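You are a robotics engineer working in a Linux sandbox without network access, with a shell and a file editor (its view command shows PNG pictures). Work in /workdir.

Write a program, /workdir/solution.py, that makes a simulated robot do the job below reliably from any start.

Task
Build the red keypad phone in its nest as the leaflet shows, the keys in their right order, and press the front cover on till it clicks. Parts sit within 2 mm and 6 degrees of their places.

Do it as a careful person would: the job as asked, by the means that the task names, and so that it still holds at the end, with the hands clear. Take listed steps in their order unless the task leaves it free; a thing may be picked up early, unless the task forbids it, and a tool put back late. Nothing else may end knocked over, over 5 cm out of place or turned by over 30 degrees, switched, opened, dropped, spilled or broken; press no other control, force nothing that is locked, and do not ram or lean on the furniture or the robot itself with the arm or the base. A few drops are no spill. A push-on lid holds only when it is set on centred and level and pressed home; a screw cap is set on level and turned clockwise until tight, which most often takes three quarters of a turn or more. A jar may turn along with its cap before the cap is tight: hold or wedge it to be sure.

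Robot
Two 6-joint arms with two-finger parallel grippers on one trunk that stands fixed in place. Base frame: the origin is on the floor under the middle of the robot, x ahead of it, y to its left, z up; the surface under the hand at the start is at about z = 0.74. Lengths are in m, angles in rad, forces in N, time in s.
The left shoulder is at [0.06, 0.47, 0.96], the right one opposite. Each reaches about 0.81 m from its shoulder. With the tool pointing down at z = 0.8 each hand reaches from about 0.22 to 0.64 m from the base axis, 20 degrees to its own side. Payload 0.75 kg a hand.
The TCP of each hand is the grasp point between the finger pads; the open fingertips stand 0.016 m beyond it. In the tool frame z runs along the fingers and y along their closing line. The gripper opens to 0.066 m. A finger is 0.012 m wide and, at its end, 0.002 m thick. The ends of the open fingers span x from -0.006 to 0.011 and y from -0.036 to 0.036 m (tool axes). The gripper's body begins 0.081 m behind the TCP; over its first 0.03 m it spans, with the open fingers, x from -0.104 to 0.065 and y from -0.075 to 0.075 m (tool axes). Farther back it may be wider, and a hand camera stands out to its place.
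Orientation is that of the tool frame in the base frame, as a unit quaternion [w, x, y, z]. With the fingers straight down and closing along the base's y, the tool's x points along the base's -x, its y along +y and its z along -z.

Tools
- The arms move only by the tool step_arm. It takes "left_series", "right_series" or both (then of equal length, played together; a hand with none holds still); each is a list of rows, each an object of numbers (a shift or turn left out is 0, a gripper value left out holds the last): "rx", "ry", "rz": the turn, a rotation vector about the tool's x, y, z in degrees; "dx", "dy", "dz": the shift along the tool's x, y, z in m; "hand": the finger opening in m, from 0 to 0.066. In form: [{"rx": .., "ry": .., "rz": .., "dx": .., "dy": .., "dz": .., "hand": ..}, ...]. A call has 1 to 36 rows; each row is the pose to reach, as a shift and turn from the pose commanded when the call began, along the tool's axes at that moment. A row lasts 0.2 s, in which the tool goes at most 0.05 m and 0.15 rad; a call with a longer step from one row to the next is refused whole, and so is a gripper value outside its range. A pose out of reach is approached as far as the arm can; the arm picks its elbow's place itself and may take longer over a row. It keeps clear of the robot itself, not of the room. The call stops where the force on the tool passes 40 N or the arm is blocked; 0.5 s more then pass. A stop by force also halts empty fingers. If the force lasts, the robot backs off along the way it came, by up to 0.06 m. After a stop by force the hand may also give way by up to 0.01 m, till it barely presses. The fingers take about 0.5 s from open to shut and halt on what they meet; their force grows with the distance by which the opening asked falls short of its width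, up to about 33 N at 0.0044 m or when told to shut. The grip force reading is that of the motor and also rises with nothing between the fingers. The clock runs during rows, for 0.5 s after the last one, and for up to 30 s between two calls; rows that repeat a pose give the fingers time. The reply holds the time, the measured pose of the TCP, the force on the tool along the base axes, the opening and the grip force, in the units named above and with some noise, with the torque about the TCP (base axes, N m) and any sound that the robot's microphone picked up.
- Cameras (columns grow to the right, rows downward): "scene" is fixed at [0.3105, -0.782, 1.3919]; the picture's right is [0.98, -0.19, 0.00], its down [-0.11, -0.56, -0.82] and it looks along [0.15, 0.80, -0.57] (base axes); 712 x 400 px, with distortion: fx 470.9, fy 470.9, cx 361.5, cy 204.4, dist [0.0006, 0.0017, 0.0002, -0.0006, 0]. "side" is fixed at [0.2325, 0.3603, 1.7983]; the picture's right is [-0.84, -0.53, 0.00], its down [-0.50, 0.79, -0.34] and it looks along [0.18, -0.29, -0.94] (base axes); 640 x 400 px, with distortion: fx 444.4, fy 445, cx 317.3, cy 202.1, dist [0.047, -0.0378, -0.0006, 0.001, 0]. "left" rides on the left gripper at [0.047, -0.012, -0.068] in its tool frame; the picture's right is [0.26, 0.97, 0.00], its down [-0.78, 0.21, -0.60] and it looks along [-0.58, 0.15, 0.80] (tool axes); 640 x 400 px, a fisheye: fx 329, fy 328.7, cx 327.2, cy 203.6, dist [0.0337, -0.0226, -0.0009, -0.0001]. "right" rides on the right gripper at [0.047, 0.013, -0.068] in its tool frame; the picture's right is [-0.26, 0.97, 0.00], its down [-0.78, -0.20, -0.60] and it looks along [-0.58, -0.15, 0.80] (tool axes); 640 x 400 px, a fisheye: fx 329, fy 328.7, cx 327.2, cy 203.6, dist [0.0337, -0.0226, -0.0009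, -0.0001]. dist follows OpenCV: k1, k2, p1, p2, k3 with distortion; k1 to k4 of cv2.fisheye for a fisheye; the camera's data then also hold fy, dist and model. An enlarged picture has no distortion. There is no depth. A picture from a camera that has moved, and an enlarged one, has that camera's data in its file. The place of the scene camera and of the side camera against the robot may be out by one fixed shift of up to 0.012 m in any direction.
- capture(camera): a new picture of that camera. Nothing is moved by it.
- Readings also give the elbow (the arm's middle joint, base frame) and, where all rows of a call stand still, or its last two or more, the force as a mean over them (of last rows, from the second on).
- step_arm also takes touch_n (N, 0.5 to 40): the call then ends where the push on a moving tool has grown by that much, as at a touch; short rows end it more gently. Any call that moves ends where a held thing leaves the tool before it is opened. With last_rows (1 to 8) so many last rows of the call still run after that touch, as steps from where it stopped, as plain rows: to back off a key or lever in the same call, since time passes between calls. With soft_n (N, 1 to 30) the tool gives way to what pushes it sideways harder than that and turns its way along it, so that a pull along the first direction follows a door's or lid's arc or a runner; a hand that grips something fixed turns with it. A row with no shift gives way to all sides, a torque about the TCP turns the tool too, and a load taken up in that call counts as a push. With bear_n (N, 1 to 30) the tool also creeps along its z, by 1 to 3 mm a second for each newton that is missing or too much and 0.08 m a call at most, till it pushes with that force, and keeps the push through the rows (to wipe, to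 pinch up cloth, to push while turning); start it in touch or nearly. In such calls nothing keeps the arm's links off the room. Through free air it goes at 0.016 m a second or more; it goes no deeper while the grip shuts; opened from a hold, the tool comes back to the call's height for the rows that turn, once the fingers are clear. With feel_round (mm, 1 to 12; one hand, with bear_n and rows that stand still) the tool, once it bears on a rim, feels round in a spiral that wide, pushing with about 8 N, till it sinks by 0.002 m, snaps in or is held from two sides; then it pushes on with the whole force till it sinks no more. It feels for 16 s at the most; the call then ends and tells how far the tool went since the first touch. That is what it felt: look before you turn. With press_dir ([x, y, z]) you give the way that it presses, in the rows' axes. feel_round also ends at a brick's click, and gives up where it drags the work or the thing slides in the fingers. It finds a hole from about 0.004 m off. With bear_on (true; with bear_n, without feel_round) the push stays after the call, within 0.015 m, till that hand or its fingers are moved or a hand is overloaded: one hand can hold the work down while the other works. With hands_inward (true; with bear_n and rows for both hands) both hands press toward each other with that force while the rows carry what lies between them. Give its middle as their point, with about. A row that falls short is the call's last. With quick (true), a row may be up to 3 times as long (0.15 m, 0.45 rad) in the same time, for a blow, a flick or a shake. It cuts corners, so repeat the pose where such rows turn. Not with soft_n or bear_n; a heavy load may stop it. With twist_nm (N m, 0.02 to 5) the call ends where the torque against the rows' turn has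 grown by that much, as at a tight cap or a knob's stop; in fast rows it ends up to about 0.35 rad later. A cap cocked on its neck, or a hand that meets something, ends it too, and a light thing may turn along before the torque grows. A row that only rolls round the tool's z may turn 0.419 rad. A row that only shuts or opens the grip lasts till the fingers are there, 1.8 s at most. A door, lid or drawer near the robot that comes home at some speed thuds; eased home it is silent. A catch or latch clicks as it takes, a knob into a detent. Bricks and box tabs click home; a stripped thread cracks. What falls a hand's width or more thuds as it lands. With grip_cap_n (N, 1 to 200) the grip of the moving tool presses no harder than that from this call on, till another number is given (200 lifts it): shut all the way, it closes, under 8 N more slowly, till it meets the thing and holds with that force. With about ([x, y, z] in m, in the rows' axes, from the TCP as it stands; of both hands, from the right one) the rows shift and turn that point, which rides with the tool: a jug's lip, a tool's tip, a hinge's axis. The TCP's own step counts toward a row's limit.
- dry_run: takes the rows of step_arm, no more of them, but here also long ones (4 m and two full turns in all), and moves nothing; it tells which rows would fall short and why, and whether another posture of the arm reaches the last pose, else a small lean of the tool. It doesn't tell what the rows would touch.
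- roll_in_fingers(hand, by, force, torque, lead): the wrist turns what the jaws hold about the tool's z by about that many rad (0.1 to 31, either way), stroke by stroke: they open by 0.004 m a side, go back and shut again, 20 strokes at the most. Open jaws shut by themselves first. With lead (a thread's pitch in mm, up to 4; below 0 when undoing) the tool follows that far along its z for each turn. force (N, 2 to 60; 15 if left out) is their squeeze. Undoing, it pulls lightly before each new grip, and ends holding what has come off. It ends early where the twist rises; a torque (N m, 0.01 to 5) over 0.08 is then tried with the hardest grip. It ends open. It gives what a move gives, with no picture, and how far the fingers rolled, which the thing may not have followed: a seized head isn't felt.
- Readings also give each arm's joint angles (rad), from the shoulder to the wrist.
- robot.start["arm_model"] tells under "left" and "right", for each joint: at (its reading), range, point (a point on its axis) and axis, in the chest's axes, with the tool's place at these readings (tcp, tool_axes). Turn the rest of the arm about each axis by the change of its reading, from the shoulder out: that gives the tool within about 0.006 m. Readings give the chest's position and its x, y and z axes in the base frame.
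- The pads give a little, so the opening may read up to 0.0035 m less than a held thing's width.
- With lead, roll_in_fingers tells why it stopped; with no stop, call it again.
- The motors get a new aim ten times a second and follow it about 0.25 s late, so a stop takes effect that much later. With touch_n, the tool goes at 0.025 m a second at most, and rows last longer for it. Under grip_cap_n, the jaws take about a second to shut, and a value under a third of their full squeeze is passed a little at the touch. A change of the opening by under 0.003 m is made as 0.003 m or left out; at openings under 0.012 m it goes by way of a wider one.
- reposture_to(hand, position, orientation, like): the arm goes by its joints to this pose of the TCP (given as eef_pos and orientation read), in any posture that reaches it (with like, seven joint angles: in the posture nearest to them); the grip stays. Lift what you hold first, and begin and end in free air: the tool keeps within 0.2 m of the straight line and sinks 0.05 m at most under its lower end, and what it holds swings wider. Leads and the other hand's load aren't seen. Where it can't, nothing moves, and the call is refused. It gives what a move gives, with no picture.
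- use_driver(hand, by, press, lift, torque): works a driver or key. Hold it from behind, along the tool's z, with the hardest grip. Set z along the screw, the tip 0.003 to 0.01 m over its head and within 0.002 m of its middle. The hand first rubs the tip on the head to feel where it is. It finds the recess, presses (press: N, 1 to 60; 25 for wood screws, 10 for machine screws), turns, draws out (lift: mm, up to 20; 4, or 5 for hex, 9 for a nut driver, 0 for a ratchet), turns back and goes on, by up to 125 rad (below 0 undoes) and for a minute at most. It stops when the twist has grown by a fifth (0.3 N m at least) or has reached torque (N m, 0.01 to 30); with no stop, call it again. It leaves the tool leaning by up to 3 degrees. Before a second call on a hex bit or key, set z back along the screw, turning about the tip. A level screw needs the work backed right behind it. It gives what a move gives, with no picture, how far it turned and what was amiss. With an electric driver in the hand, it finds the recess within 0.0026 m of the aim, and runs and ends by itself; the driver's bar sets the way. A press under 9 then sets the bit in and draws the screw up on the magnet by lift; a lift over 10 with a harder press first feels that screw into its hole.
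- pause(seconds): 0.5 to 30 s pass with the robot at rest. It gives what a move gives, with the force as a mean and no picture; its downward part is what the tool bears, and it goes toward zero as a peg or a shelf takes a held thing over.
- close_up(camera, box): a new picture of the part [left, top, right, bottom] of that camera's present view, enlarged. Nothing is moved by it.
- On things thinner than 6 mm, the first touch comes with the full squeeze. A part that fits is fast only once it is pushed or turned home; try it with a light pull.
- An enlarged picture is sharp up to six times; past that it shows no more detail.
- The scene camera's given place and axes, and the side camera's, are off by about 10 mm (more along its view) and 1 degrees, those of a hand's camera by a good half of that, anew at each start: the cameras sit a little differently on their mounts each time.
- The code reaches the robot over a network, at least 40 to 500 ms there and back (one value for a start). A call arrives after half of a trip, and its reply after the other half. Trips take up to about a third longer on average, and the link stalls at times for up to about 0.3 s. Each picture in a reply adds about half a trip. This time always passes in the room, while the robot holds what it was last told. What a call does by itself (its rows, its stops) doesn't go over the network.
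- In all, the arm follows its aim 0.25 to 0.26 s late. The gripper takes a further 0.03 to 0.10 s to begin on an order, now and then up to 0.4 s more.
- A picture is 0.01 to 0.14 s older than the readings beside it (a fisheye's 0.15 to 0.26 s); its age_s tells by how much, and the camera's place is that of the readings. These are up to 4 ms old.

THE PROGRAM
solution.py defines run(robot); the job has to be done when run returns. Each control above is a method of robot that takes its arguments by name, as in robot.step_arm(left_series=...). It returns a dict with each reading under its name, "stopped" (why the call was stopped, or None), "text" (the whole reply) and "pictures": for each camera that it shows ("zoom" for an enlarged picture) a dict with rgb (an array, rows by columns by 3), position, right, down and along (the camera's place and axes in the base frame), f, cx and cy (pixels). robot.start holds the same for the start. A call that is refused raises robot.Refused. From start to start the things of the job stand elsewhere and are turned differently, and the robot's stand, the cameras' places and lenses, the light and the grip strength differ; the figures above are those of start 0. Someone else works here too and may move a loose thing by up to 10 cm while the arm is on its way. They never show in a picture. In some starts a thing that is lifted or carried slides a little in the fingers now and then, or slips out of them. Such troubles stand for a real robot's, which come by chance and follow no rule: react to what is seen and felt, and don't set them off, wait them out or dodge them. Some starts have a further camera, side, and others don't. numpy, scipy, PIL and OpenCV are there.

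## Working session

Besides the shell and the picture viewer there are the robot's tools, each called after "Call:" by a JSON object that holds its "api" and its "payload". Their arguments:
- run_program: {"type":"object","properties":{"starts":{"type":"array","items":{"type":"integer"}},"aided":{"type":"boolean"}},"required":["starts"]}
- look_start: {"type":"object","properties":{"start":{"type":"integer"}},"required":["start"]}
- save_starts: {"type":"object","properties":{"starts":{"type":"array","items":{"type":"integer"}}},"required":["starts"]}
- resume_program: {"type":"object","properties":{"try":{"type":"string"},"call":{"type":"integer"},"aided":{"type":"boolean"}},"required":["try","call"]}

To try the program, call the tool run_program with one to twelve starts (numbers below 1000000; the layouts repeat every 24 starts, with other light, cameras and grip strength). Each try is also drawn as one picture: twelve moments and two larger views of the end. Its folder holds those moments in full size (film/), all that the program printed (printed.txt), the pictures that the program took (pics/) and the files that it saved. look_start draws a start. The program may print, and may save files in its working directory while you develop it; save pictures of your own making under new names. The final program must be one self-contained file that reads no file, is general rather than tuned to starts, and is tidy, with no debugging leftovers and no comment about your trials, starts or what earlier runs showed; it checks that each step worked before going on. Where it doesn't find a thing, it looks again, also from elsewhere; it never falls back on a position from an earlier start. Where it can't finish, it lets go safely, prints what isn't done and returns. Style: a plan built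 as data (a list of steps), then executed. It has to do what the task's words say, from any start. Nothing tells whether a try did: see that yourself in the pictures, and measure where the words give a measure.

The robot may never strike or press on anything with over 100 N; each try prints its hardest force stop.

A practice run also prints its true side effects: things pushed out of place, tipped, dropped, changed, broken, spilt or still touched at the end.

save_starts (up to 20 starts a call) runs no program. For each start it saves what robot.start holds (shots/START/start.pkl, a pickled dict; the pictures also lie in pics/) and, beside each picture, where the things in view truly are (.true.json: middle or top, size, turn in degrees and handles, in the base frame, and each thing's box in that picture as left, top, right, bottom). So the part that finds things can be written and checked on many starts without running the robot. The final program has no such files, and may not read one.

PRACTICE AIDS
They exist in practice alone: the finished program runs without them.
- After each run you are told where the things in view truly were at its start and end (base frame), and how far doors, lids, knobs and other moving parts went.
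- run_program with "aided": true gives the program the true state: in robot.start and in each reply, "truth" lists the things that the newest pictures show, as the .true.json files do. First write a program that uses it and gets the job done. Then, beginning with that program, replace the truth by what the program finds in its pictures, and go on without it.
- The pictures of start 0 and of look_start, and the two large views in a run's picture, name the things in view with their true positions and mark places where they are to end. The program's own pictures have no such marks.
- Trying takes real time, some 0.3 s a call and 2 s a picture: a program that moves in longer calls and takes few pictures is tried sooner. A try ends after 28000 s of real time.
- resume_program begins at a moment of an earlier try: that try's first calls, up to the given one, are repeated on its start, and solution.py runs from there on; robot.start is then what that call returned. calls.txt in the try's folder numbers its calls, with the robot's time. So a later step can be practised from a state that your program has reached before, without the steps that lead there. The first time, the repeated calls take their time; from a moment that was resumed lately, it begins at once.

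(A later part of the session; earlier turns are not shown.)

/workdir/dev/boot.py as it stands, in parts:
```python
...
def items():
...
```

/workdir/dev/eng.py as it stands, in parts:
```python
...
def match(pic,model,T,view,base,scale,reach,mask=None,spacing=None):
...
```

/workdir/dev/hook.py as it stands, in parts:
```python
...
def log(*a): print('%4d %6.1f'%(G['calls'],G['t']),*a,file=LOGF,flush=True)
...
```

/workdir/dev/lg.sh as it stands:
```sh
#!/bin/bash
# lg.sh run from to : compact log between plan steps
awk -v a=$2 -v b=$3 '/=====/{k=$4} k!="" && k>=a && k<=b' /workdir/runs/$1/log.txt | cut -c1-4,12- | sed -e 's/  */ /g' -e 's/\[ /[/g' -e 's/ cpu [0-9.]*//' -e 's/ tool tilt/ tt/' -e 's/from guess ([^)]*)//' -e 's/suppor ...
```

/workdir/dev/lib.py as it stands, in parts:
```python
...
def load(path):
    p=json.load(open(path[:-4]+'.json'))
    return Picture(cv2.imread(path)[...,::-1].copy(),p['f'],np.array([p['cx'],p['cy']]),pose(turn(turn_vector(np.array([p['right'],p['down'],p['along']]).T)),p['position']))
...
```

```bash
cd /workdir/runs; for s in 0 1 2 6; do tail -1 024_start$s/log.txt; done; cd ../dev; ./lg.sh 024_start6 4 5 | cut -c1-170
```

```text
 360  606.4 END cpu 73
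 537  702.9 END cpu 71
 657  976.3 END cpu 90
 984 1687.9 END cpu 123
 305 ===== 4 board (resume at call 305)
 311 inspect board True pic 77 [592.3 389.5 745.7|y-119.2 t5.7] 0.68  T[594 387 740|y-120 t6]
 311 plan l>seat c6.2 w50 o60 lean20 tip[-0. -36.5 0.2] tt 20 [535.2 30.4 757.5|y-89.6 t0.0]
 314 see 78 [592.5 389.7 746.1|y-119.2 t5.6] 0.72 d (-0.29 0.16 0.38|-0.0 -0.1 0.1) T[594 387 740|y-120 t6]
 316 settle n 1 miss [-0.2 0.4 -0. -0. -0.1 -0.2]
 318 land short 0.8 miss [-1.9 -0.3 -0.8 -0.3 -0.5 -0.2]
 319 grip 0.0 -> 49.1 F 14.8
 322 see 79 [592.2 391.0 773.5|y-117.9 t5.4] 0.79 d (-0.10 0.25 -0.64|-0.0 -0.0 1.0) T[593 388 768|y-118 t5]
 322 as held l>seat c1.6 w50 o66 lean19 tip[-0.5 -35. 1. ] tt 19 [535.2 30.4 757.5|y-89.6 t0.0] drop 0.0
 328 see 80 [535.6 30.4 766.1|y-89.6 t0.1] 0.84 d (-1.36 0.71 -1.09|0.1 -0.2 0.1) T[535 27 765|y-90 t0]
 330 sup 81 (0.00 0.00 0.00|0.0 0.0 0.0)
 343 settle n 13 miss [0.4 0.2 -0.3 -0.1 -0.1 0.2]
 345 land short 3.1 miss [-0.3 0.4 -3.1 -0.2 -0.2 -0.1]
 348 see 82 [534.4 30.6 767.9|y-89.6 t0.3] 0.87 d (0.54 -0.05 1.74|0.4 -0.2 -0.1) T[534 27 768|y-90 t0]
 350 sup 83 (0.00 0.00 0.00|0.0 0.0 0.0)
 358 settle n 7 miss [0.3 -0.1 -0.5 0.1 -0.1 -0.1]
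 360 land short 4.4 miss [-0.6 1.6 -4.4 -0. -0.2 -0.1]
 363 see 84 [534.8 31.3 766.7|y-89.3 t0.6] 0.87 d (-0.67 -0.11 0.35|0.4 0.4 0.1) T[535 28 766|y-90 t0]
 365 sup 85 (0.00 0.00 0.00|0.0 0.0 0.0)
 371 settle n 6 miss [0.3 0.3 1. 0.1 -0.2 0.1]
 373 land short 4.5 miss [-0.6 2.1 -4.5 -0. 0.1 0.2]
 378 see 86 [535.9 27.6 762.0|y-89.8 t0.7] 0.78 d (2.74 0.67 4.55|0.3 -0.6 -0.2) T[536 24 762|y-90 t0]
 380 sup 87 (-0.18 0.47 -0.34|0.0 0.0 0.0)
 380 seated? False
 380 TROUBLE in attempt Trouble the board does not lie in its seat pic 87
 380 > recover
 387 inspect board True pic 89 [535.4 27.3 762.2|y-89.8 t0.1] 0.72  T[536 24 762|y-90 t0]
 387 plan l>seat c5.9 w50 o60 lean35 tip[-0. -10.3 1.4] tt 35 [535.2 30.4 757.5|y-89.6 t0.0]
 391 see 90 [535.4 27.3 762.2|y-89.8 t0.1] 0.80 d (0.03 -0.04 0.09|-0.1 -0.2 0.1) T[536 24 762|y-90 t0]
 394 settle n 2 miss [0.3 0.1 -0.9 0.2 0.2 0. ]
 402 settle n 7 miss [-0.4 0. 0.2 0.1 -0.2 -0. ]
 403 grip 0.0 -> 49.3 F 11.4
 406 see 91 [533.6 26.9 789.2|y-89.7 t0.2] 0.87 d (-0.26 -0.58 0.49|0.2 -0.0 -0.0) T[533 24 789|y-90 t0]
 406 as held l>seat c1.8 w50 o66 lean34 tip[0.3 -9.7 1.2] tt 34 [535.2 30.4 757.5|y-89.6 t0.0] drop 0.6
 410 see 92 [535.2 28.8 770.0|y-89.3 t0.5] 0.87 d (0.31 0.29 -0.31|0.2 -0.1 -0.0) T[535 26 769|y-90 t0]
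 412 sup 93 (0.17 0.25 0.06|0.0 0.0 -0.1)
 418 settle n 5 miss [0.1 0.1 -0. 0.1 -0. 0.1]
 420 land short 0.9 miss [0.2 -0.4 -0.9 -0.2 -0.1 0. ]
 421 grip 54.5 -> 55.6 F 4.0
 425 see 94 [535.8 30.2 757.8|y-89.6 t0.1] 0.84 d (0.14 0.62 0.29|-0.1 0.1 -0.0) T[536 27 757|y-90 t0]
 427 sup 95 (-0.14 0.03 -0.06|0.1 -0.0 -0.1)
 427 seated? True
 427 ===== 5 earpiece (resume at call 427)
 433 inspect earpiece True pic 97 [488.9 335.4 750.6|y-89.6 t0.1] 0.92  T[490 333 751|y-90 t0]
 433 plan l>seat c11.8 w14 o24 lean40 tip[0. 2.5 4.5] tt 44 [587.7 30.7 758.9|y-89.6 t4.4]
 436 see 98 [488.8 335.1 750.7|y-89.6 t0.3] 0.93 d (0.27 -0.13 0.06|0.2 -0.0 -0.0) T[490 333 751|y-90 t0]
 441 settle n 4 miss [-0.1 -0.7 0.2 -0.1 -0.1 -0.2]
 442 settle n 0 miss [0.2 0.7 0.1 0.2 -0.1 -0.2]
 443 grip 0.0 -> 13.3 F 12.4
 446 see 99 [486.9 332.1 779.0|y-88.6 t1.3] 0.60 d (0.00 0.10 -0.23|-1.1 -0.3 1.3) T[488 330 779|y-89 t0]
 446 as held l>seat c5.6 w14 o66 lean41 tip[0.1 2.3 4.6] tt 41 [587.6 30.6 759.2|y-89.6 t4.4] drop 1.1
 450 see 100 [588.4 30.1 768.4|y-89.4 t4.6] 0.98 d (-0.29 0.74 0.51|1.4 0.2 0.1) T[588 26 768|y-90 t4]
 452 sup 101 (0.47 0.42 0.25|0.0 -0.1 -0.1)
 457 settle n 4 miss [-0. 0.3 -0.7 0. 0.1 -0.1]
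 458 land short -0.9 miss [-0. -0.1 0.9 -0.2 0. -0.2]
 463 see 102 [585.9 28.0 761.8|y-87.6 t1.3] 0.93 d (2.76 -1.75 3.14|0.3 -1.3 2.0) T[586 24 758|y-89 t10]
 465 sup 103 (-0.80 -0.98 0.57|0.1 -0.1 0.0)
 465 seated? False
 465 TROUBLE in attempt Trouble the earpiece does not lie in its seat pic 103
 465 > recover
 472 inspect earpiece True pic 105 [586.1 27.3 759.2|y-88.5 t10.6] 0.87  T[586 24 758|y-89 t10]
 472 plan l>seat c15.6 w14 o18 lean-45 tip[0. 2.4 4.8] tt 45 [587.6 30.7 758.7|y-89.6 t0.0]
 475 see 106 [585.7 27.1 759.1|y-88.5 t10.7] 0.73 d (0.13 -0.34 -0.20|0.1 -0.1 0.0) T[586 24 758|y-89 t10]
 480 settle n 4 miss [-0.1 0.9 -1.2 0.1 -0.1 0.1]
 488 settle n 7 miss [0.2 0.4 0.1 0. 0.2 0.2]
 489 grip 0.0 -> 13.3 F 13.0
 492 see 107 [584.6 27.5 786.3|y-88.7 t10.1] 0.74 d (-0.12 -0.27 0.18|-0.8 0.7 -0.2) T[585 25 786|y-89 t9]
 492 as held l>seat c6.5 w14 o66 lean-46 tip[0.1 2.3 4.6] tt 46 [587.6 30.6 759.2|y-89.6 t4.4] drop 1.5
 496 see 108 [586.5 29.1 768.3|y-89.2 t5.0] 0.86 d (0.28 -0.16 0.27|1.8 0.0 0.1) T[588 26 768|y-89 t6]
 498 sup 109 (0.42 -1.75 -0.43|-0.0 -0.1 -0.4)
 500 settle n 1 miss [-0.1 0.2 0.4 0.1 -0.2 -0.3]
 501 land short -1.0 miss [0.3 0.4 1. -0. -0.6 -0.4]
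 506 see 110 [587.3 30.5 758.1|y-85.2 t7.2] 0.44 d (0.22 -0.30 -0.61|-2.1 -6.9 4.2) T[587 26 758|y-88 t9]
 508 sup 111 (-0.57 -1.61 -0.46|-0.1 0.0 0.1)
 508 seated? False
 508 TROUBLE in attempt Trouble the earpiece does not lie in its seat pic 111
 508 > recover
 515 inspect earpiece True pic 113 [586.6 28.8 759.4|y-87.9 t9.2] 0.81  T[587 26 758|y-88 t9]
 515 plan l>seat c15.3 w14 o24 lean45 tip[0. 2.4 4.8] tt 45 [587.6 30.7 758.7|y-89.6 t0.0]
 519 see 114 [586.5 28.8 759.7|y-87.7 t9.3] 0.89 d (-0.01 -0.12 0.25|-0.0 -0.1 0.2) T[587 26 758|y-88 t9]
 520 settle n 0 miss [-0.3 -0.2 -1.8 0.1 -0.2 0.1]
 532 settle n 11 miss [-0.2 0.4 -0.6 0.1 0.4 0.2]
 533 grip 0.0 -> 16.9 F 11.2
 533 TROUBLE in pick Trouble the fingers have missed the earpiece pic 114
 533 > recover
 542 inspect earpiece True pic 116 [587.4 29.1 759.6|y-79.0 t8.1] 0.84  T[588 26 758|y-80 t8]
 542 plan l>seat c15.9 w6 o16 lean-45 tip[1.8 0. 3.5] tt 46 [587.8 30.7 759.1|y-89.6 t8.1]
 545 see 117 [587.8 29.6 759.0|y-79.3 t9.0] 0.85 d (-0.44 0.41 -0.51|0.0 -0.9 -0.3) T[588 26 758|y-80 t8]
 546 settle n 0 miss [-0.4 0. -1.7 -0.6 0.3 -0.2]
 547 settle n 0 miss [0.4 0.3 -0.2 -0.3 0.3 0.2]
 548 grip 0.0 -> 4.9 F 28.0
 551 see 118 [586.3 30.3 785.4|y-78.9 t9.1] 0.98 d (0.02 -0.08 0.49|-0.0 -0.3 0.1) T[587 27 785|y-79 t8]
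 551 as held l>seat c9.5 w6 o66 lean-44 tip[2. 0.1 3.2] tt 45 [587.8 30.7 759.1|y-89.6 t8.1] drop 1.1
 555 see 119 [589.9 30.8 768.2|y-89.6 t8.5] 0.82 d (-0.03 0.28 -0.28|0.5 -0.4 -0.4) T[590 27 768|y-90 t9]
 557 sup 120 (-1.25 -0.38 -0.48|-0.2 -0.2 -0.4)
 558 settle n 0 miss [-0.3 0.3 -0.1 -0.3 0.1 -0.1]
 559 land short -0.4 miss [-0.3 0. 0.4 -0.4 -0.1 -0.2]
 564 see 121 [586.9 31.5 757.8|y-89.7 t1.2] 0.83 d (-0.74 -0.68 -0.87|-0.4 -1.1 -0.2) T[587 28 758|y-90 t0]
 566 sup 122 (-1.77 -1.04 -0.33|-0.0 -0.1 -0.1)
 566 seated? True
```

```bash
cd /workdir/runs/024_start6; awk '($1>=342&&$1<=346)||($1>=357&&$1<=361)||($1>=370&&$1<=375)||($1>=456&&$1<=461)||($1>=499&&$1<=503)' calls.log | sed -e 's/aim \[[^]]*\]//' -e 's/, / /g'
```

```text
 342  632.5 l settle   n1  r-a [-0.16 2.29 -0.63 -0.09 0.7 0.23] tip [500.9 28.2 769.4] F [8.2 -9.2 -0.6]
 343  633.6 l settle   n1  r-a [-0.12 1.91 -0.24 -0.21 0.41 0.34] tip [499.8 28.5 767.3] F [-0.5 0.5 -0.9]
 344  635.2 l follow   n4  r-a [0.0 0.04 -0.04 0.01 0.32 -0.11] tip [499.3 29.3 763.0] F [-9.3 12.3 7.0]
 345  636.9 l follow   n4  r-a [-0.0 -0.36 0.2 0.05 -0.02 -0.15] tip [499.8 28.8 762.8] F [-1.5 2.7 9.1]
 346  638.1 l follow   n2  r-a [-0.09 3.27 -0.13 0.16 0.09 -0.35] tip [498.8 30.0 768.4] F [11.2 -15.3 -4.2]
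 357  650.2 l settle   n1  r-a [-0.01 0.97 0.58 -0.3 0.38 -0.07] tip [499.7 29.3 765.9] F [-8.3 10.1 1.2]
 358  651.3 l settle   n1  r-a [-0.0 0.82 0.75 -0.39 0.27 -0.08] tip [499.9 29.1 766.1] F [-7.9 10.0 -0.3]
 359  652.9 l follow   n4  r-a [0.02 0.06 -0.25 -0.15 0.26 0.09] tip [499.8 28.9 762.4] F [-10.3 10.3 8.3]
 360  654.6 l follow   n4  r-a [-0.05 -0.34 -0.06 0.09 0.24 -0.04] tip [500.2 28.1 762.6] F [-8.1 9.2 10.4]
 361  655.8 l follow   n2  r-a [0.0 3.43 -0.54 -0.27 0.41 -0.04] tip [499.3 30.0 767.2] F [12.1 -14.1 -3.9]
 370  664.9 l settle   n1  r-a [-0.21 2.45 0.62 0.1 0.28 -0.14] tip [499.5 29.3 764.4] F [-4.6 4.9 -2.0]
 371  666.0 l settle   n1  r-a [-0.17 1.59 0.81 -0.16 -0.05 -0.04] tip [500.0 28.2 764.5] F [-4.0 4.8 -1.7]
 372  667.6 l follow   n4  r-a [-0.1 -0.12 0.13 0.23 0.04 -0.21] tip [500.0 27.7 762.7] F [-8.2 9.6 7.4]
 373  669.3 l follow   n4  r-a [-0.03 -0.46 0.15 0.1 0.08 0.05] tip [500.3 27.2 762.5] F [-5.8 5.4 10.4]
 374  670.5 l grip     n2  r-a [-0.01 2.0 0.5 0.14 0.03 -0.12] tip [499.6 28.6 758.8] F [-5.1 6.3 -1.1]
 375  672.6 l follow   n6  r-a [0.02 3.77 -0.45 -0.04 0.76 -0.22] tip [499.8 28.2 787.1] F [-0.6 1.1 -4.9]
 456  797.7 l settle   n1  r-a [-0.27 2.06 0.04 0.12 0.36 -0.46] tip [590.3 28.6 769.2] F [-4.7 5.2 -0.3]
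 457  798.8 l settle   n1  r-a [-0.3 2.09 -0.31 0.21 0.46 -0.53] tip [590.3 29.1 768.7] F [8.1 -9.4 -1.1]
 458  800.3 l follow   n3  r-a [-0.0 0.27 0.45 0.26 -0.06 -0.32] tip [589.7 30.2 764.1] F [-9.4 10.2 6.0]
 459  801.5 l grip     n2  r-a [-0.16 1.85 -0.06 -0.7 0.45 0.22] tip [587.9 28.0 764.9] F [-2.6 2.3 -0.1]
 460  803.4 l follow   n5  r-a [-0.05 3.44 -0.38 0.33 -0.0 -0.23] tip [587.8 28.2 792.7] F [12.1 -13.6 -4.7]
 461  805.3 l grip     n2  r-a [0.0 1.75 0.55 -0.31 0.24 0.07] tip [586.5 29.0 791.4] F [-5.3 6.1 -1.4]
 499  861.3 l follow   n3  r-a [-0.18 0.68 0.5 -0.11 0.17 -0.29] tip [589.0 29.1 767.5] F [-11.5 11.3 3.8]
 500  862.4 l settle   n1  r-a [-0.09 3.12 -0.6 -0.55 0.45 0.06] tip [589.1 29.9 767.3] F [3.7 -4.1 -3.1]
 501  863.9 l follow   n3  r-a [-0.02 0.43 -0.03 -0.38 0.38 0.19] tip [588.2 30.3 763.7] F [-10.4 11.4 6.0]
 502  865.1 l grip     n2  r-a [-0.14 1.84 0.09 -0.4 -0.06 0.12] tip [587.2 27.4 764.5] F [1.2 -1.1 -0.7]
 503  867.1 l follow   n5  r-a [-0.03 3.94 -0.95 -0.33 0.66 0.34] tip [586.2 28.7 788.5] F [5.9 -6.2 -4.8]
```

```bash
cd /workdir/dev; cat > a1.py <<'E'
import re,sys,numpy as np,ast
np.set_printoptions(linewidth=200,suppress=True,precision=2)
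cats={}
for run in sys.argv[1:]:
    rows=[]
    for l in open('../runs/%s/calls.log'%run):
        m=re.match(r'\s*(\d+)\s+([\d.]+) (\w) (\w+)\s+n(\d+) aim (\[.*?\]) r-a (\[.*?\]) tip (\[.*?\])',l)
        if m: rows.append((int(m[1]),m[3],m[4],*[np.array(ast.literal_eval(m[i])) for i in (6,7,8)]))
    G={}
    for l in open('../runs/%s/log.txt'%run):
        m=re.match(r'\s*(\d+)\s+[\d.]+\s+grip ([\d.]+)',l)
        if m: G[int(m[1])]=float(m[2])
    for a,b in zip(rows,rows[1:]):
        if b[2]=='grip' and a[1]==b[1] and b[0] in G:
            o=G[b[0]]; same=np.allclose(a[3],b[3])
            c=('wide' if o>65 else 'shut' if o==0 else 'release')+(' same' if same else '')
            dq=b[3]+b[4]-a[3]-a[4]
            cats.setdefault(c,[]).append(np.r_[dq,b[5]-a[5]])
for c,v in cats.items():
    v=np.array(v); print(c,len(v),'mean',v.mean(0),'\n      sd',v.std(0))
print(np.array(cats['release']))
E
python a1.py 024_start0 024_start1 024_start2 024_start6
```

```text
release 54 mean [-0.04  0.05 -0.05 -0.01  0.01 -0.08 -0.12 -0.41 -0.33] 
      sd [0.14 0.12 0.21 0.22 0.23 0.2  0.82 1.48 1.2 ]
wide 43 mean [-0.   -0.04  0.01 -0.02  0.06 -0.04 -0.24  0.04  0.21] 
      sd [0.03 0.08 0.25 0.2  0.21 0.21 0.57 0.63 1.07]
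shut 43 mean [ 0.02 -0.01 -0.06 -0.02  0.04  0.02  0.17  0.21  0.36] 
      sd [0.09 0.06 0.18 0.32 0.19 0.36 0.85 1.14 1.05]
shut same 8 mean [ 0.06  0.16 -0.13  0.13 -0.12 -0.12  0.58  0.44 -0.71] 
      sd [0.29 0.09 0.13 0.32 0.14 0.41 0.5  3.02 0.75]
[[-0.14 -0.04  0.47 -0.   -0.48 -0.22  0.6  -1.   -2.  ]
 [-0.11  0.21 -0.4   0.13  0.2  -0.31  0.3  -1.1   0.5 ]
 [-0.02  0.14 -0.02  0.    0.22 -0.25 -1.    0.8  -1.6 ]
 [-0.02 -0.01  0.07 -0.2  -0.08  0.14 -0.3  -0.4  -0.1 ]
 [-0.04  0.06  0.1   0.32 -0.05 -0.39 -0.1   0.4  -0.8 ]
 [ 0.08 -0.05 -0.06 -0.15  0.14  0.19  0.2   0.5   0.6 ]
 [-0.03 -0.01 -0.03  0.4   0.   -0.29  0.    0.7   0.  ]
 [-0.74 -0.17 -0.05 -0.51  0.   -0.13  0.8  -7.5   2.  ]
 [ 0.02  0.04  0.03  0.01 -0.08 -0.08  0.    0.2  -0.5 ]
 [-0.03 -0.1   0.14  0.   -0.05  0.07 -0.5   0.1   0.1 ]
 [-0.15  0.   -0.02  0.08 -0.36 -0.05 -0.4  -2.4   0.5 ]
 [-0.03  0.04 -0.03 -0.01  0.    0.07 -0.3  -0.3  -0.3 ]
 [-0.08 -0.1   0.31  0.22 -0.28 -0.25 -0.6  -0.6  -0.3 ]
 [-0.06  0.03  0.05  0.04 -0.08 -0.01 -0.5  -0.3  -0.6 ]
 [-0.05  0.12 -0.19  0.05  0.2  -0.14 -0.2  -0.1  -0.4 ]
 [-0.14 -0.07  0.14  0.15 -0.32 -0.27 -0.4  -1.4   0.3 ]
 [ 0.    0.07 -0.05  0.11  0.2  -0.11 -0.4   0.7  -0.3 ]
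 [ 0.1   0.13 -0.48  0.11  0.25 -0.19  1.4   0.3   1.4 ]
 [-0.05 -0.26  0.21 -0.08 -0.22 -0.24  0.4  -0.5   1.6 ]
 [-0.07 -0.   -0.07 -0.06  0.21  0.23 -0.8  -0.2   0.2 ]
 [ 0.2   0.05 -0.05 -0.23 -0.1   0.07  1.2   0.9  -0.5 ]
 [-0.18  0.12 -0.14 -0.1   0.1   0.03 -1.6  -1.9  -0.6 ]
 [ 0.08 -0.06  0.13 -0.24 -0.14  0.16  0.    0.3  -0.4 ]
 [ 0.04  0.    0.05 -0.08  0.03 -0.15 -0.2   0.5  -0.5 ]
 [ 0.19  0.03 -0.09 -0.01  0.35  0.18  1.1   2.3  -0.1 ]
 [-0.19  0.08 -0.11 -0.09 -0.14  0.09 -1.3  -2.6  -0.2 ]
 [-0.06 -0.09  0.02 -0.45 -0.06  0.41 -0.1  -0.9   1.3 ]
 [-0.06  0.1  -0.13 -0.02  0.11 -0.11 -0.3  -0.3  -0.4 ]
 [ 0.    0.03 -0.09 -0.06  0.18  0.11 -0.2  -0.3  -0.1 ]
 [-0.02 -0.    0.03  0.01 -0.01 -0.04  0.1  -0.2  -0.1 ]
 [ 0.08  0.12 -0.07  0.04 -0.01 -0.21  0.6   0.6  -0.8 ]
 [-0.16  0.1  -0.21  0.18  0.17 -0.15  1.   -0.1   0.  ]
 [-0.11  0.15 -0.06  0.25  0.35 -0.48 -0.4  -1.2  -1.7 ]
 [-0.11  0.02 -0.03  0.05 -0.16  0.09 -0.1  -1.3   0.2 ]
 [ 0.17 -0.11  0.55  0.4  -0.76 -0.5   1.7   1.3  -1.  ]
 [ 0.07  0.02 -0.43  0.14  0.27 -0.29  1.7  -0.1   2.2 ]
 [ 0.05  0.    0.06 -0.17 -0.14  0.09  0.   -0.1  -0.6 ]
 [ 0.    0.01  0.06  0.15 -0.1  -0.23  0.4   0.1  -0.3 ]
 [-0.01  0.27  0.17  0.13 -0.06 -0.12 -0.7   1.4  -3.7 ]
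 [-0.03  0.37 -0.23 -0.29  0.19  0.18 -1.2   0.2  -3.4 ]
 [-0.16  0.04 -0.39 -0.7   0.37  0.22 -1.8  -2.2   0.8 ]
 [-0.15  0.02 -0.24 -0.4  -0.15  0.12 -1.   -2.9   0.8 ]
 [-0.06 -0.01 -0.09 -0.09 -0.1  -0.02 -0.3  -1.3   0.6 ]
 [ 0.14  0.12 -0.52  0.41  0.39 -0.39  1.4   1.3   1.  ]
 [-0.01  0.16  0.07  0.04 -0.18  0.01 -0.4  -0.5  -1.8 ]
 [ 0.02  0.06 -0.24 -0.2   0.18 -0.15  0.   -0.2   0.3 ]
 [-0.02  0.08 -0.12  0.43  0.11 -0.45 -0.7  -0.3  -1.1 ]
 [ 0.03  0.02 -0.02  0.07  0.35 -0.12 -0.2  -1.1   0.  ]
 [ 0.24  0.05 -0.09 -0.28  0.28  0.04  1.3   2.6  -0.6 ]
 [-0.07  0.09  0.24  0.04 -0.34 -0.13 -0.6   0.3  -2.5 ]
 [-0.23  0.18 -0.23 -0.09  0.19 -0.06 -1.5  -1.7  -0.7 ]
 [-0.05  0.43 -0.21 -0.   -0.19 -0.22 -0.2  -0.4  -3.1 ]
 [-0.15  0.03 -0.25 -0.3   0.12  0.25 -1.1  -2.    0.6 ]
 [-0.16  0.38 -0.32  0.05  0.21 -0.2  -1.3  -0.2  -1.9 ]]
```

```bash
cd /workdir/dev; export OMP_NUM_THREADS=1 OPENBLAS_NUM_THREADS=1; cat lib.py | head -60; cat mp.py; python mp.py 3 500 024_start6:100,101,102,104,108,110
```

```text
import glob,sys,json,pickle,time,os
for f in sorted(glob.glob('/workdir/src/*.py')): exec(compile(open(f).read(),f,'exec'))
np.set_printoptions(linewidth=200,suppress=True,precision=2)
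def load(path):
    p=json.load(open(path[:-4]+'.json'))
    return Picture(cv2.imread(path)[...,::-1].copy(),p['f'],np.array([p['cx'],p['cy']]),pose(turn(turn_vector(np.array([p['right'],p['down'],p['along']]).T)),p['position']))
def draw(pic,scene,size=None):
    ids,lut,_=render(pic,scene); im=cv2.resize(np.uint8(pic.rgb),None,fx=2,fy=2,interpolation=cv2.INTER_CUBIC)
    e=(ids!=np.roll(ids,1,0))|(ids!=np.roll(ids,1,1))
    if size and size<600: e=e|np.roll(e,1,0)|np.roll(e,1,1)
    im[e]=(255,0,255)
    return im if size is None else cv2.resize(im,(size,size*im.shape[0]//im.shape[1]),interpolation=cv2.INTER_AREA)
def save(im,path='/workdir/dev/v.png'): cv2.imwrite(path,np.ascontiguousarray(np.uint8(im)[...,::-1]))
def sheet(ims,cols,labels=None):
    h=max(i.shape[0] for i in ims); w=max(i.shape[1] for i in ims); W=np.zeros(((len(ims)+cols-1)//cols*h,cols*w,3),np.uint8)
    for k,i in enumerate(ims):
        W[k//cols*h:k//cols*h+i.shape[0],k%cols*w:k%cols*w+i.shape[1]]=i
        if labels: 
            for c,t in(((0,0,0),3),((255,255,0),1)): cv2.putText(W,labels[k],(k%cols*w+3,k//cols*h+14),0,0.45,c,t)
    save(W)
TRUE={'red back shell':'back shell','white battery':'battery','ringer speaker':'speaker','vibration motor':'motor','motor':'motor','earpiece':'earpiece','keypad board':'board','key frame':'key frame','small display':'display','red front cover':'front cover','call key row':'call row','key row one to three':'row 123','key row four to six':'row 456','key row seven to nine':'row 789','star key row':'row *0#'}
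class Same:
    posed=staticmethod(lambda p:p)
def pics(run):
    d='/workdir/runs/'+run; M=pickle.load(open(d+'/meta.pkl','rb')); F=sorted(glob.glob(d+'/pics/*_zoom.png'),key=lambda f:int(os.path.basename(f).split('_')[0]))
    def get(i):
        m=M[i]; p=Picture(cv2.imread(F[i])[...,::-1].copy(),m['focal'],m['centre'],m['camera'],[(fingers_shape(m['opening'],0,65,0.5),m['tool'])]); p.meta=m; p.number=i; p.arm=Same; return p
    return get,M
class FakeRobot:
    def __init__(s): s.start=pickle.load(open('/workdir/shots/0/start.pkl','rb'))
def state(path):
    src=open('/workdir/dev/hook.py').read(); g=dict(globals()); g['G']={}
    exec(src[src.index('def load_state'):src.index('def carry_out')],g); return g['load_state'](FakeRobot(),'/workdir/runs/'+path)
def P(p): return '[%.1f %.1f %.1f|y%.1f t%.1f]'%(*(p[:3,3]*1e3),yaw_of(p)/DEG,tilt_of(p)/DEG)
def zoom(p,sh,pl,size=400,m=0.002):
    c=p.pixels(carry(pl,sh.middle)); r=int(p.scale_at(pl[:3,3])*(sh.radius*1.0+m)); z=size/2/r
    return Picture(cv2.warpAffine(p.rgb,np.array([[z,0,size/2-z*c[0]],[0,z,size/2-z*c[1]]]),(size,size),flags=cv2.INTER_CUBIC),p.focal*z,(p.centre-c)*z+size/2,p.camera,())
def show(p,sh,pl,size=400,m=0.004,plain=False): return cv2.resize(draw(zoom(p,sh,pl,size,m),[] if plain else [(sh,pl)]),(size,size),interpolation=cv2.INTER_AREA)
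def survey_pics(run,w):
    get,M=pics(run); last=int([l for l in open('/workdir/runs/%s/log.txt'%run) if 'survey pic' in l][0].split('pic')[1].split()[0])
    first=max(i for i,m in enumerate(M) if m['by']=='calibrate')+8
    return [get(i) for i in range(first,last+1)]
# mp.py cols size run:pic ... (pic negative = plain; suffix z = zoom on estimate)
from lib import *
cols,size=int(sys.argv[1]),int(sys.argv[2]); ims=[];lab=[]
for a in sys.argv[3:]:
    run,ks=a.split(':'); get,M=pics(run); S=pickle.load(open('/workdir/runs/%s/seen.pkl'%run,'rb'))
    for k in ks.split(','):
        i=abs(int(k.rstrip('z'))); p=get(i); sc=[(SHAPES.get(n,NEST),q) for j,n,q in S if j==i or (j==i+1 and M[i]['by']=='look' and M[i+1]['by']=='look')][-1:]
        if k[-1]=='z':
            c=p.pixels(carry(sc[0][1],sc[0][0].middle)); r=int(p.scale_at(sc[0][1][:3,3])*(sc[0][0].radius*1.1+0.006)); z=size/2/r
            p=Picture(cv2.warpAffine(p.rgb,np.array([[z,0,size/2-z*c[0]],[0,z,size/2-z*c[1]]]),(size,size),flags=cv2.INTER_CUBIC),p.focal*z,(p.centre-c)*z+size/2,p.camera,p.hiding)
        if k[0]=='-': sc=[]
        if not sc: p.hiding=()
        ims.append(draw(p,sc,size)); lab.append('%s %d %s'%(run.split('start')[1],i,M[i]['by']))
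sheet(ims,cols,lab)
```

View /workdir/dev/v.png

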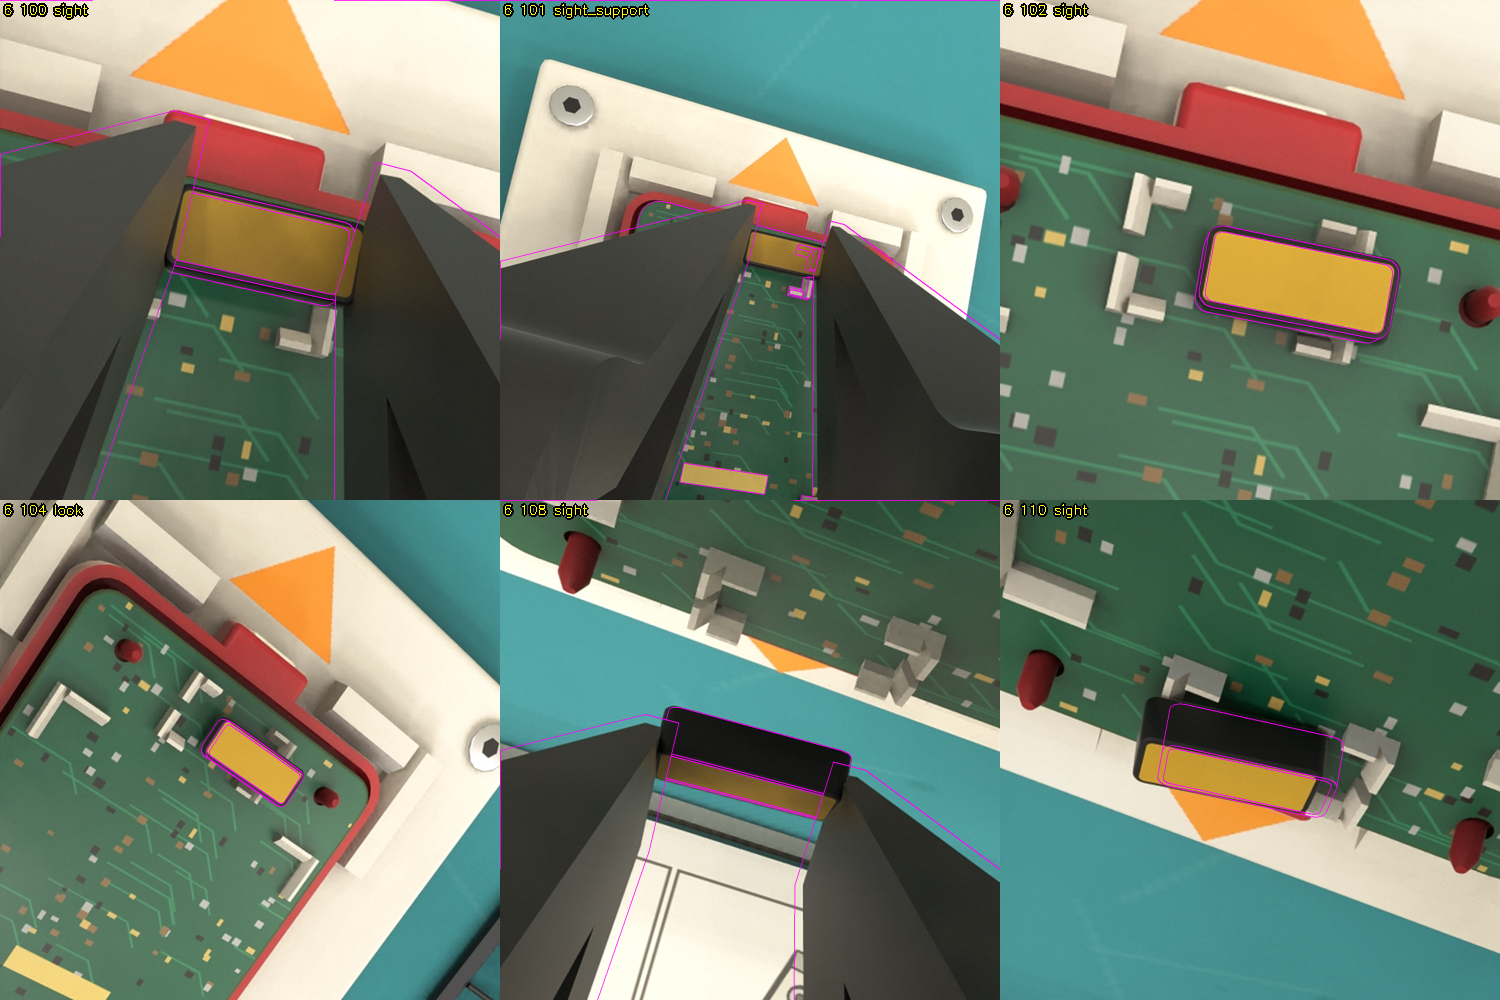

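```bash
cd /workdir/dev; ./lg.sh 024_start0 4 4 | cut -c1-150 | head -32; echo; grep -B6 -A3 '!!' ../runs/024_start1/log.txt | cut -c1-4,12-190 | head -24; echo; ./lg.sh 024_start2 7 7 | cut -c1-150 | grep -v 'settle\|recover'
```

```text
 291 ===== 4 board (resume at call 291)
 297 inspect board True pic 74 [594.4 428.6 747.6|y-82.5 t14.7] 0.78  T[591 426 740|y-82 t15]
 297 plan l>seat c10.2 w50 o57 lean-10 tip[-0. -48.5 0.9] tt 10 [539.8 79.0 759.4|y-90.0 t0.1]
 300 see 75 [594.0 428.6 747.8|y-82.5 t14.9] 0.81 d (0.03 -0.31 0.17|-0.2 -0.1 0.0) T[591 426 740|y-82 t15]
 304 settle n 3 miss [0.2 0.6 0.5 -0. -0.1 0.1]
 306 land short 1.8 miss [-1.4 0.3 -1.8 -0. -1. 0.1]
 307 grip 0.0 -> 49.1 F 12.6
 308 !! step_arm stopped in row 4 (left hand): the held thing left the tool; the commanded pose is now the measured one {'stopped in row 4 (left hand)
 308 TROUBLE in pick Stopped the left arm stopped: stopped in row 4 (left hand): the held thing left the tool; the commanded pose is now the measured 
 308 > recover
 309 grip 0.0 -> 0.0 F 25.4
 318 inspect board True pic 77 [595.3 429.7 747.8|y-82.1 t14.5] 0.77  T[592 427 740|y-82 t15]
 318 plan l>seat c10.6 w50 o57 lean-15 tip[-0. -22.4 1.3] tt 15 [539.8 79.0 759.4|y-90.0 t0.1]
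 321 see 78 [594.7 429.9 747.6|y-82.0 t14.5] 0.80 d (-0.27 -0.55 -0.10|-0.1 -0.0 0.1) T[592 427 740|y-82 t15]
 323 settle n 1 miss [0.5 -0.4 0.6 0.1 0.2 0.2]
 325 land short 2.1 miss [-1.5 -0.5 -2.1 0.1 -0.2 0.3]
 326 grip 0.0 -> 29.6 F 11.3
 326 TROUBLE in pick Trouble the fingers have missed the board pic 78
 326 > recover
 334 inspect board True pic 80 [597.2 426.2 748.1|y-82.6 t16.0] 0.82  T[594 424 740|y-82 t16]
 334 plan l>seat c10.7 w50 o57 lean25 tip[0. 3.2 2.1] tt 25 [539.8 79.0 759.4|y-90.0 t0.1]
 337 see 81 [597.4 426.1 748.2|y-82.6 t16.0] 0.81 d (0.11 0.18 0.10|0.2 -0.0 0.0) T[594 424 740|y-82 t16]
 339 settle n 1 miss [0.2 -0.7 0.1 -0.1 -0.1 -0. ]
 341 land short 2.9 miss [-2.8 -0.9 -2.9 -0. -0.2 0.1]
 341 TROUBLE in pick Trouble the fingers do not get down beside the board pic 81
 341 > recover
 348 inspect board True pic 83 [597.2 426.2 748.1|y-82.7 t15.9] 0.75  T[594 424 740|y-82 t16]
 348 plan l>seat c11.3 w50 o57 lean25 tip[-0. -21.8 2.1] tt 25 [539.8 79.0 759.4|y-90.0 t0.1]
 351 see 84 [597.4 426.0 748.4|y-82.8 t16.0] 0.80 d (0.34 0.19 0.24|0.1 -0.2 -0.1) T[594 424 740|y-82 t16]
 353 settle n 0 miss [-0.2 -0. -1. -0.1 0.1 0.3]
 355 land short 2.5 miss [-1.6 0. -2.5 -0.4 -0.4 0.7]
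 356 !! step_arm stopped in row 1 (left hand): the held thing left the tool; the commanded pose is now the measured one {'stopped in row 1 (left hand)

 474  plan l>seat c12.1 w6 o16 lean40 tip[ 1.7 -0.   3.2] tool tilt 41 [590.7 30.9 764.1|y-89.5 t8.5] cpu 0.2
 474  > pick
 477   sight pic 106 [490.5 335.5 755.7|y-89.6 t1.1] 0.96 d (-0.21 0.18 0.12|-0.1 -0.1 -0.1) T[490 333 751|y-90 t0]
 478   settle n 0 miss [ 0.5 -0.7 -1.3 -0.5  0.4 -0.1]
 480   settle n 1 miss [-0.6  0.3  0.3 -0.1  0.3 -0.1]
 481   grip 0.0 -> 5.9 F 13.8
 482    !! step_arm stopped in row 5 (left hand): the force on the tool passed its limit at 40 N (the readings are from after the stop); the commanded pose is now the measured one {'s
 482   TROUBLE in pick Stopped the left arm stopped: stopped in row 5 (left hand): the force on the tool passed its limit at 40 N (the readings are from after the stop); the commanded
 482  > recover
 483    !! step_arm None {'stops so far': '1, the hardest at 40 N'}
 483   grip 0.0 -> 5.0 F 13.0
 483  > put_on_table
 484    !! step_arm None {'stops so far': '1, the hardest at 40 N'}
 485    !! reposture_to None {'stops so far': '1, the hardest at 40 N'}
 486    !! step_arm None {'stops so far': '1, the hardest at 40 N'}
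 486   settle n 0 miss [-1.5 -0.3  0.8 -0.3  0.2  0.1]
 487    !! step_arm None {'stops so far': '1, the hardest at 40 N'}
 487   land short -0.1 miss [-2.7  0.3  0.1 -0.8 -0.2  0.3] q [52.1 75.8]
 488    !! step_arm None {'stops so far': '1, the hardest at 40 N'}
 488   grip 10.5 -> 10.1 F 0.1
 489    !! step_arm None {'stops so far': '1, the hardest at 40 N'}
 490    !! step_arm None {'stops so far': '1, the hardest at 40 N'}
 491    !! pause None {'stops so far': '1, the hardest at 40 N'}
 493    !! step_arm None {'stops so far': '1, the hardest at 40 N'}

 584 ===== 7 key frame (resume at call 584)
 591 inspect key frame True pic 128 [535.3 -104.4 749.0|y-90.9 t20.5] 0.64  T[537 -108 740|y-92 t20]
 591 plan r>seat c11.7 w49 o56 lean-45 tip[-0. -20.7 3.5] tt 45 [504.4 30.8 759.6|y-89.3 t0.0]
 594 see 129 [535.0 -104.4 748.8|y-91.0 t20.6] 0.75 d (0.10 -0.36 -0.17|0.1 0.1 -0.1) T[537 -108 740|y-92 t20]
 598 land short 2.4 miss [-1.2 -2.7 -2.4 0.5 -0. -0.7]
 598 TROUBLE in pick Trouble the fingers do not get down beside the key frame pic 129
 605 inspect key frame True pic 131 [535.5 -104.2 748.9|y-91.2 t20.5] 0.60  T[538 -108 740|y-92 t20]
 605 plan r>seat c11.3 w49 o56 lean40 tip[-0. -20.6 3.2] tt 40 [504.4 30.8 759.6|y-89.3 t0.0]
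 609 see 132 [535.3 -104.1 748.8|y-91.2 t20.5] 0.58 d (-0.11 -0.20 -0.10|0.1 0.1 -0.0) T[538 -108 740|y-92 t20]
 613 land short 3.3 miss [-1.6 -2.6 -3.3 0.7 -0.1 -1.2]
 613 TROUBLE in pick Trouble the fingers do not get down beside the key frame pic 132
 620 inspect key frame True pic 134 [535.8 -103.8 749.2|y-92.5 t20.3] 0.66  T[538 -108 740|y-93 t20]
 620 plan r>top c11.5 w49 o56 lean5 tip[0. 0. 0.4] tt 5 [270.0 -10.0 741.2|y120.0 t0.0]
 623 see 135 [536.1 -103.8 749.3|y-92.5 t20.4] 0.53 d (-0.02 0.25 0.12|0.1 0.1 -0.0) T[538 -108 740|y-93 t20]
 627 land short 2.4 miss [-2.3 -1.1 -2.4 0.6 -0.2 -0.4]
 627 TROUBLE in pick Trouble the fingers do not get down beside the key frame pic 135
 634 inspect key frame True pic 137 [535.7 -104.0 748.8|y-92.5 t20.3] 0.66  T[538 -108 740|y-93 t20]
 634 plan r>top c11.9 w49 o56 lean-5 tip[-0. 0. 0.4] tt 5 [260.0 40.0 741.2|y0.0 t0.0]
 637 see 138 [535.6 -103.9 749.0|y-92.6 t19.9] 0.67 d (-0.18 -0.10 0.13|0.2 -0.4 -0.1) T[538 -108 740|y-93 t20]
 645 land short 2.1 miss [-1.4 -0.8 -2.1 0.4 -0.3 0. ]
 646 grip 0.0 -> 48.3 F 12.3
 649 see 139 [536.8 -105.1 778.2|y-92.9 t19.6] 0.81 d (-0.36 1.11 0.59|0.2 -0.0 -0.2) T[539 -109 769|y-93 t20]
 649 as held r>top c9.2 w49 o66 lean-5 tip[0.4 1.3 0.5] tt 5 [260.0 40.0 741.2|y0.0 t0.0] drop 0.1
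 653 land short 1.7 miss [-0.6 -1.6 -1.7 0.4 -0.2 -0. ]
 657 END
```

```bash
cd /workdir/dev; export OMP_NUM_THREADS=1 OPENBLAS_NUM_THREADS=1; cat > a2.py <<'E'
from lib import *
L=pickle.load(open('layouts.pkl','rb'))
k=list(L)[0] if isinstance(L,dict) else 0
print(type(L),L[k] if not isinstance(L[k],(list,dict)) else (list(L[k].items())[:1] if isinstance(L[k],dict) else L[k][:1]))
E
python a2.py; cat p2.py | head -40
```

```text
<class 'dict'> [('shell', {'name': 'red back shell', 'centre': [0.371, 0.086, 0.746], 'size': [0.056, 0.128, 0.012], 'yaw': 10.0, 'tilt': 0, 'foot_top_z': [0.74, 0.752], 'box': [317, 205, 346, 252]})]
from lib import *
import collections
def ready(run,name):
    w=state(run+'/state_99.pkl')
    for st in PLAN:
        if st.part==name: return w,Planner(w,st)
        w.seated.append(st.part); w.loose.pop(st.part,None)
if __name__=='__main__':
 for run,name in (('023_start5','display'),('023_start9','display'),('023_start21','board')):
    w,pl=ready(run,name); src=w.loose[name][0].pose; print(run,P(src),'normal',src[:3,2],'seatings',len(pl.seatings),'%.1f'%pl.seatings[0].cost,'stag',[round(c,1) for c,_ in pl.stagings[:3]])
    for gs in (square_grasps,askew_grasps):
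      for arm in w.arms.values():
        C=collections.Counter(); best=[]
        for g in gs(name,'top'):
            tool=src@g.hold
            if abs(tool[2,1])>=0.6: C['roll']+=1
            elif arm.solve(tool,0.02) is None: C['reach']+=1
            elif arm.solve(shifted(tool,UP*HOVER)) is None: C['hover']+=1
            elif pl.gaps(carry(tool,PALM)).min()<0.003: C['palm']+=1; best.append(pl.gaps(carry(tool,PALM)).min())
            elif carry(tool, finger_points(g.width))[:, 2].min() < w.table.height - 1.5 * MM: C['table']+=1
            else: C['ok']+=1; C['best']=min(C.get('best',1e9),g.cost+pl.pick_cost(arm,g,src)[0])
        print('  ',gs.__name__,arm.side,dict(C),max(best,default=0)*1e3)
```

```bash
cd /workdir/dev; export OMP_NUM_THREADS=1 OPENBLAS_NUM_THREADS=1; cat > a2.py <<'E'
import pickle
L=pickle.load(open('layouts.pkl','rb'))
print(list(L[0]))
for k in sorted(L):
    print('%2d'%k,' | '.join('%s %3.0f,%4.0f y%4.0f t%2.0f'%(n[:2],t['centre'][0]*1e3,t['centre'][1]*1e3,t['yaw'],t['tilt']) for n,t in L[k].items() if any(w in t['name'] for w in('board','frame','display','cover'))))
E
python a2.py; python mp.py 3 500 024_start0:-73,-75 024_start2:-127,-129 024_start1:-104,-106
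```

```text
['shell', 'bat', 'spk', 'board', 'disp', 'ear', 'frame', 'call', '123', '456', '789', 'star', 'cover', 'mot']
 0 bo 591, 426 y -82 t15 | di 632, -37 y -75 t 0 | fr 439, -35 y -70 t 0 | co 631,-313 y-146 t 0
 1 bo 601, 345 y -84 t 0 | di 662, -83 y -66 t23 | fr 522, -80 y-102 t 0 | co 651,-357 y-111 t 0
 2 bo 697, 319 y -83 t 5 | di 627, -70 y -91 t25 | fr 537,-108 y -92 t20 | co 632,-300 y 166 t 0
 3 bo 661, 346 y-113 t 8 | di 616,-112 y -99 t19 | fr 487, -98 y -70 t16 | co 713,-339 y-139 t 0
 4 bo 664, 410 y -72 t 8 | di 609, -34 y -90 t21 | fr 472, -20 y -83 t10 | co 461,-256 y  50 t 0
 5 bo 614, 475 y-123 t 7 | di 610,  23 y -71 t22 | fr 409,  33 y-121 t 0 | co 599,-201 y -38 t 0
 6 bo 594, 387 y-120 t 6 | di 638,-100 y -91 t 0 | fr 567, -69 y -91 t22 | co 629,-352 y   1 t 0
 7 bo 589, 305 y -96 t17 | di 629,-100 y-101 t 0 | fr 484, -86 y -96 t12 | co 732,-258 y  59 t 0
 8 bo 668, 329 y -79 t 7 | di 631,-112 y -56 t17 | fr 520, -85 y-100 t 0 | co 718,-288 y  82 t 0
 9 bo 572, 385 y -60 t13 | di 658, -75 y-111 t25 | fr 420, -70 y -66 t 0 | co 699,-296 y -61 t 0
10 bo 625, 304 y -99 t13 | di 607, -81 y -75 t17 | fr 417, -70 y-113 t 0 | co 658,-274 y -72 t 0
11 bo 583, 359 y -79 t14 | di 619, -39 y -81 t28 | fr 491, -31 y-106 t16 | co 520,-321 y-115 t 0
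12 bo 622, 383 y -88 t 0 | di 607, -97 y -83 t20 | fr 528, -88 y -75 t 0 | co 544,-314 y 169 t 0
13 bo 592, 407 y -86 t21 | di 622, -16 y -99 t20 | fr 492, -52 y -91 t16 | co 642,-233 y -80 t 0
14 bo 594, 316 y -65 t13 | di 611, -89 y -93 t22 | fr 496, -89 y -94 t15 | co 616,-320 y  60 t 0
15 bo 589, 368 y -82 t14 | di 636,-103 y -79 t26 | fr 487, -96 y -76 t16 | co 719,-295 y  70 t 0
16 bo 680, 324 y -58 t15 | di 640, -66 y -74 t19 | fr 423, -54 y-121 t 0 | co 445,-364 y -44 t 0
17 bo 580, 439 y-120 t 2 | di 641, -40 y -96 t 0 | fr 452, -57 y -74 t 0 | co 622,-316 y -72 t 0
18 bo 590, 312 y-110 t13 | di 636, -95 y-107 t 0 | fr 513, -80 y -71 t 0 | co 682,-327 y 124 t 0
19 bo 661, 360 y -89 t 8 | di 614, -82 y-106 t27 | fr 522, -85 y-108 t 0 | co 578,-329 y  13 t 0
20 bo 680, 354 y-113 t 6 | di 632, -90 y -85 t 0 | fr 472, -82 y -96 t10 | co 626,-300 y   2 t 0
21 bo 542, 388 y -96 t 0 | di 632, -80 y-117 t 0 | fr 526,-110 y -92 t19 | co 733,-259 y  17 t 0
22 bo 579, 312 y -87 t19 | di 607, -85 y -85 t20 | fr 400, -31 y -69 t 0 | co 549,-359 y   3 t 0
23 bo 564, 394 y -95 t 0 | di 629, -88 y -75 t 0 | fr 517, -94 y -76 t 0 | co 520,-244 y -92 t 0
```

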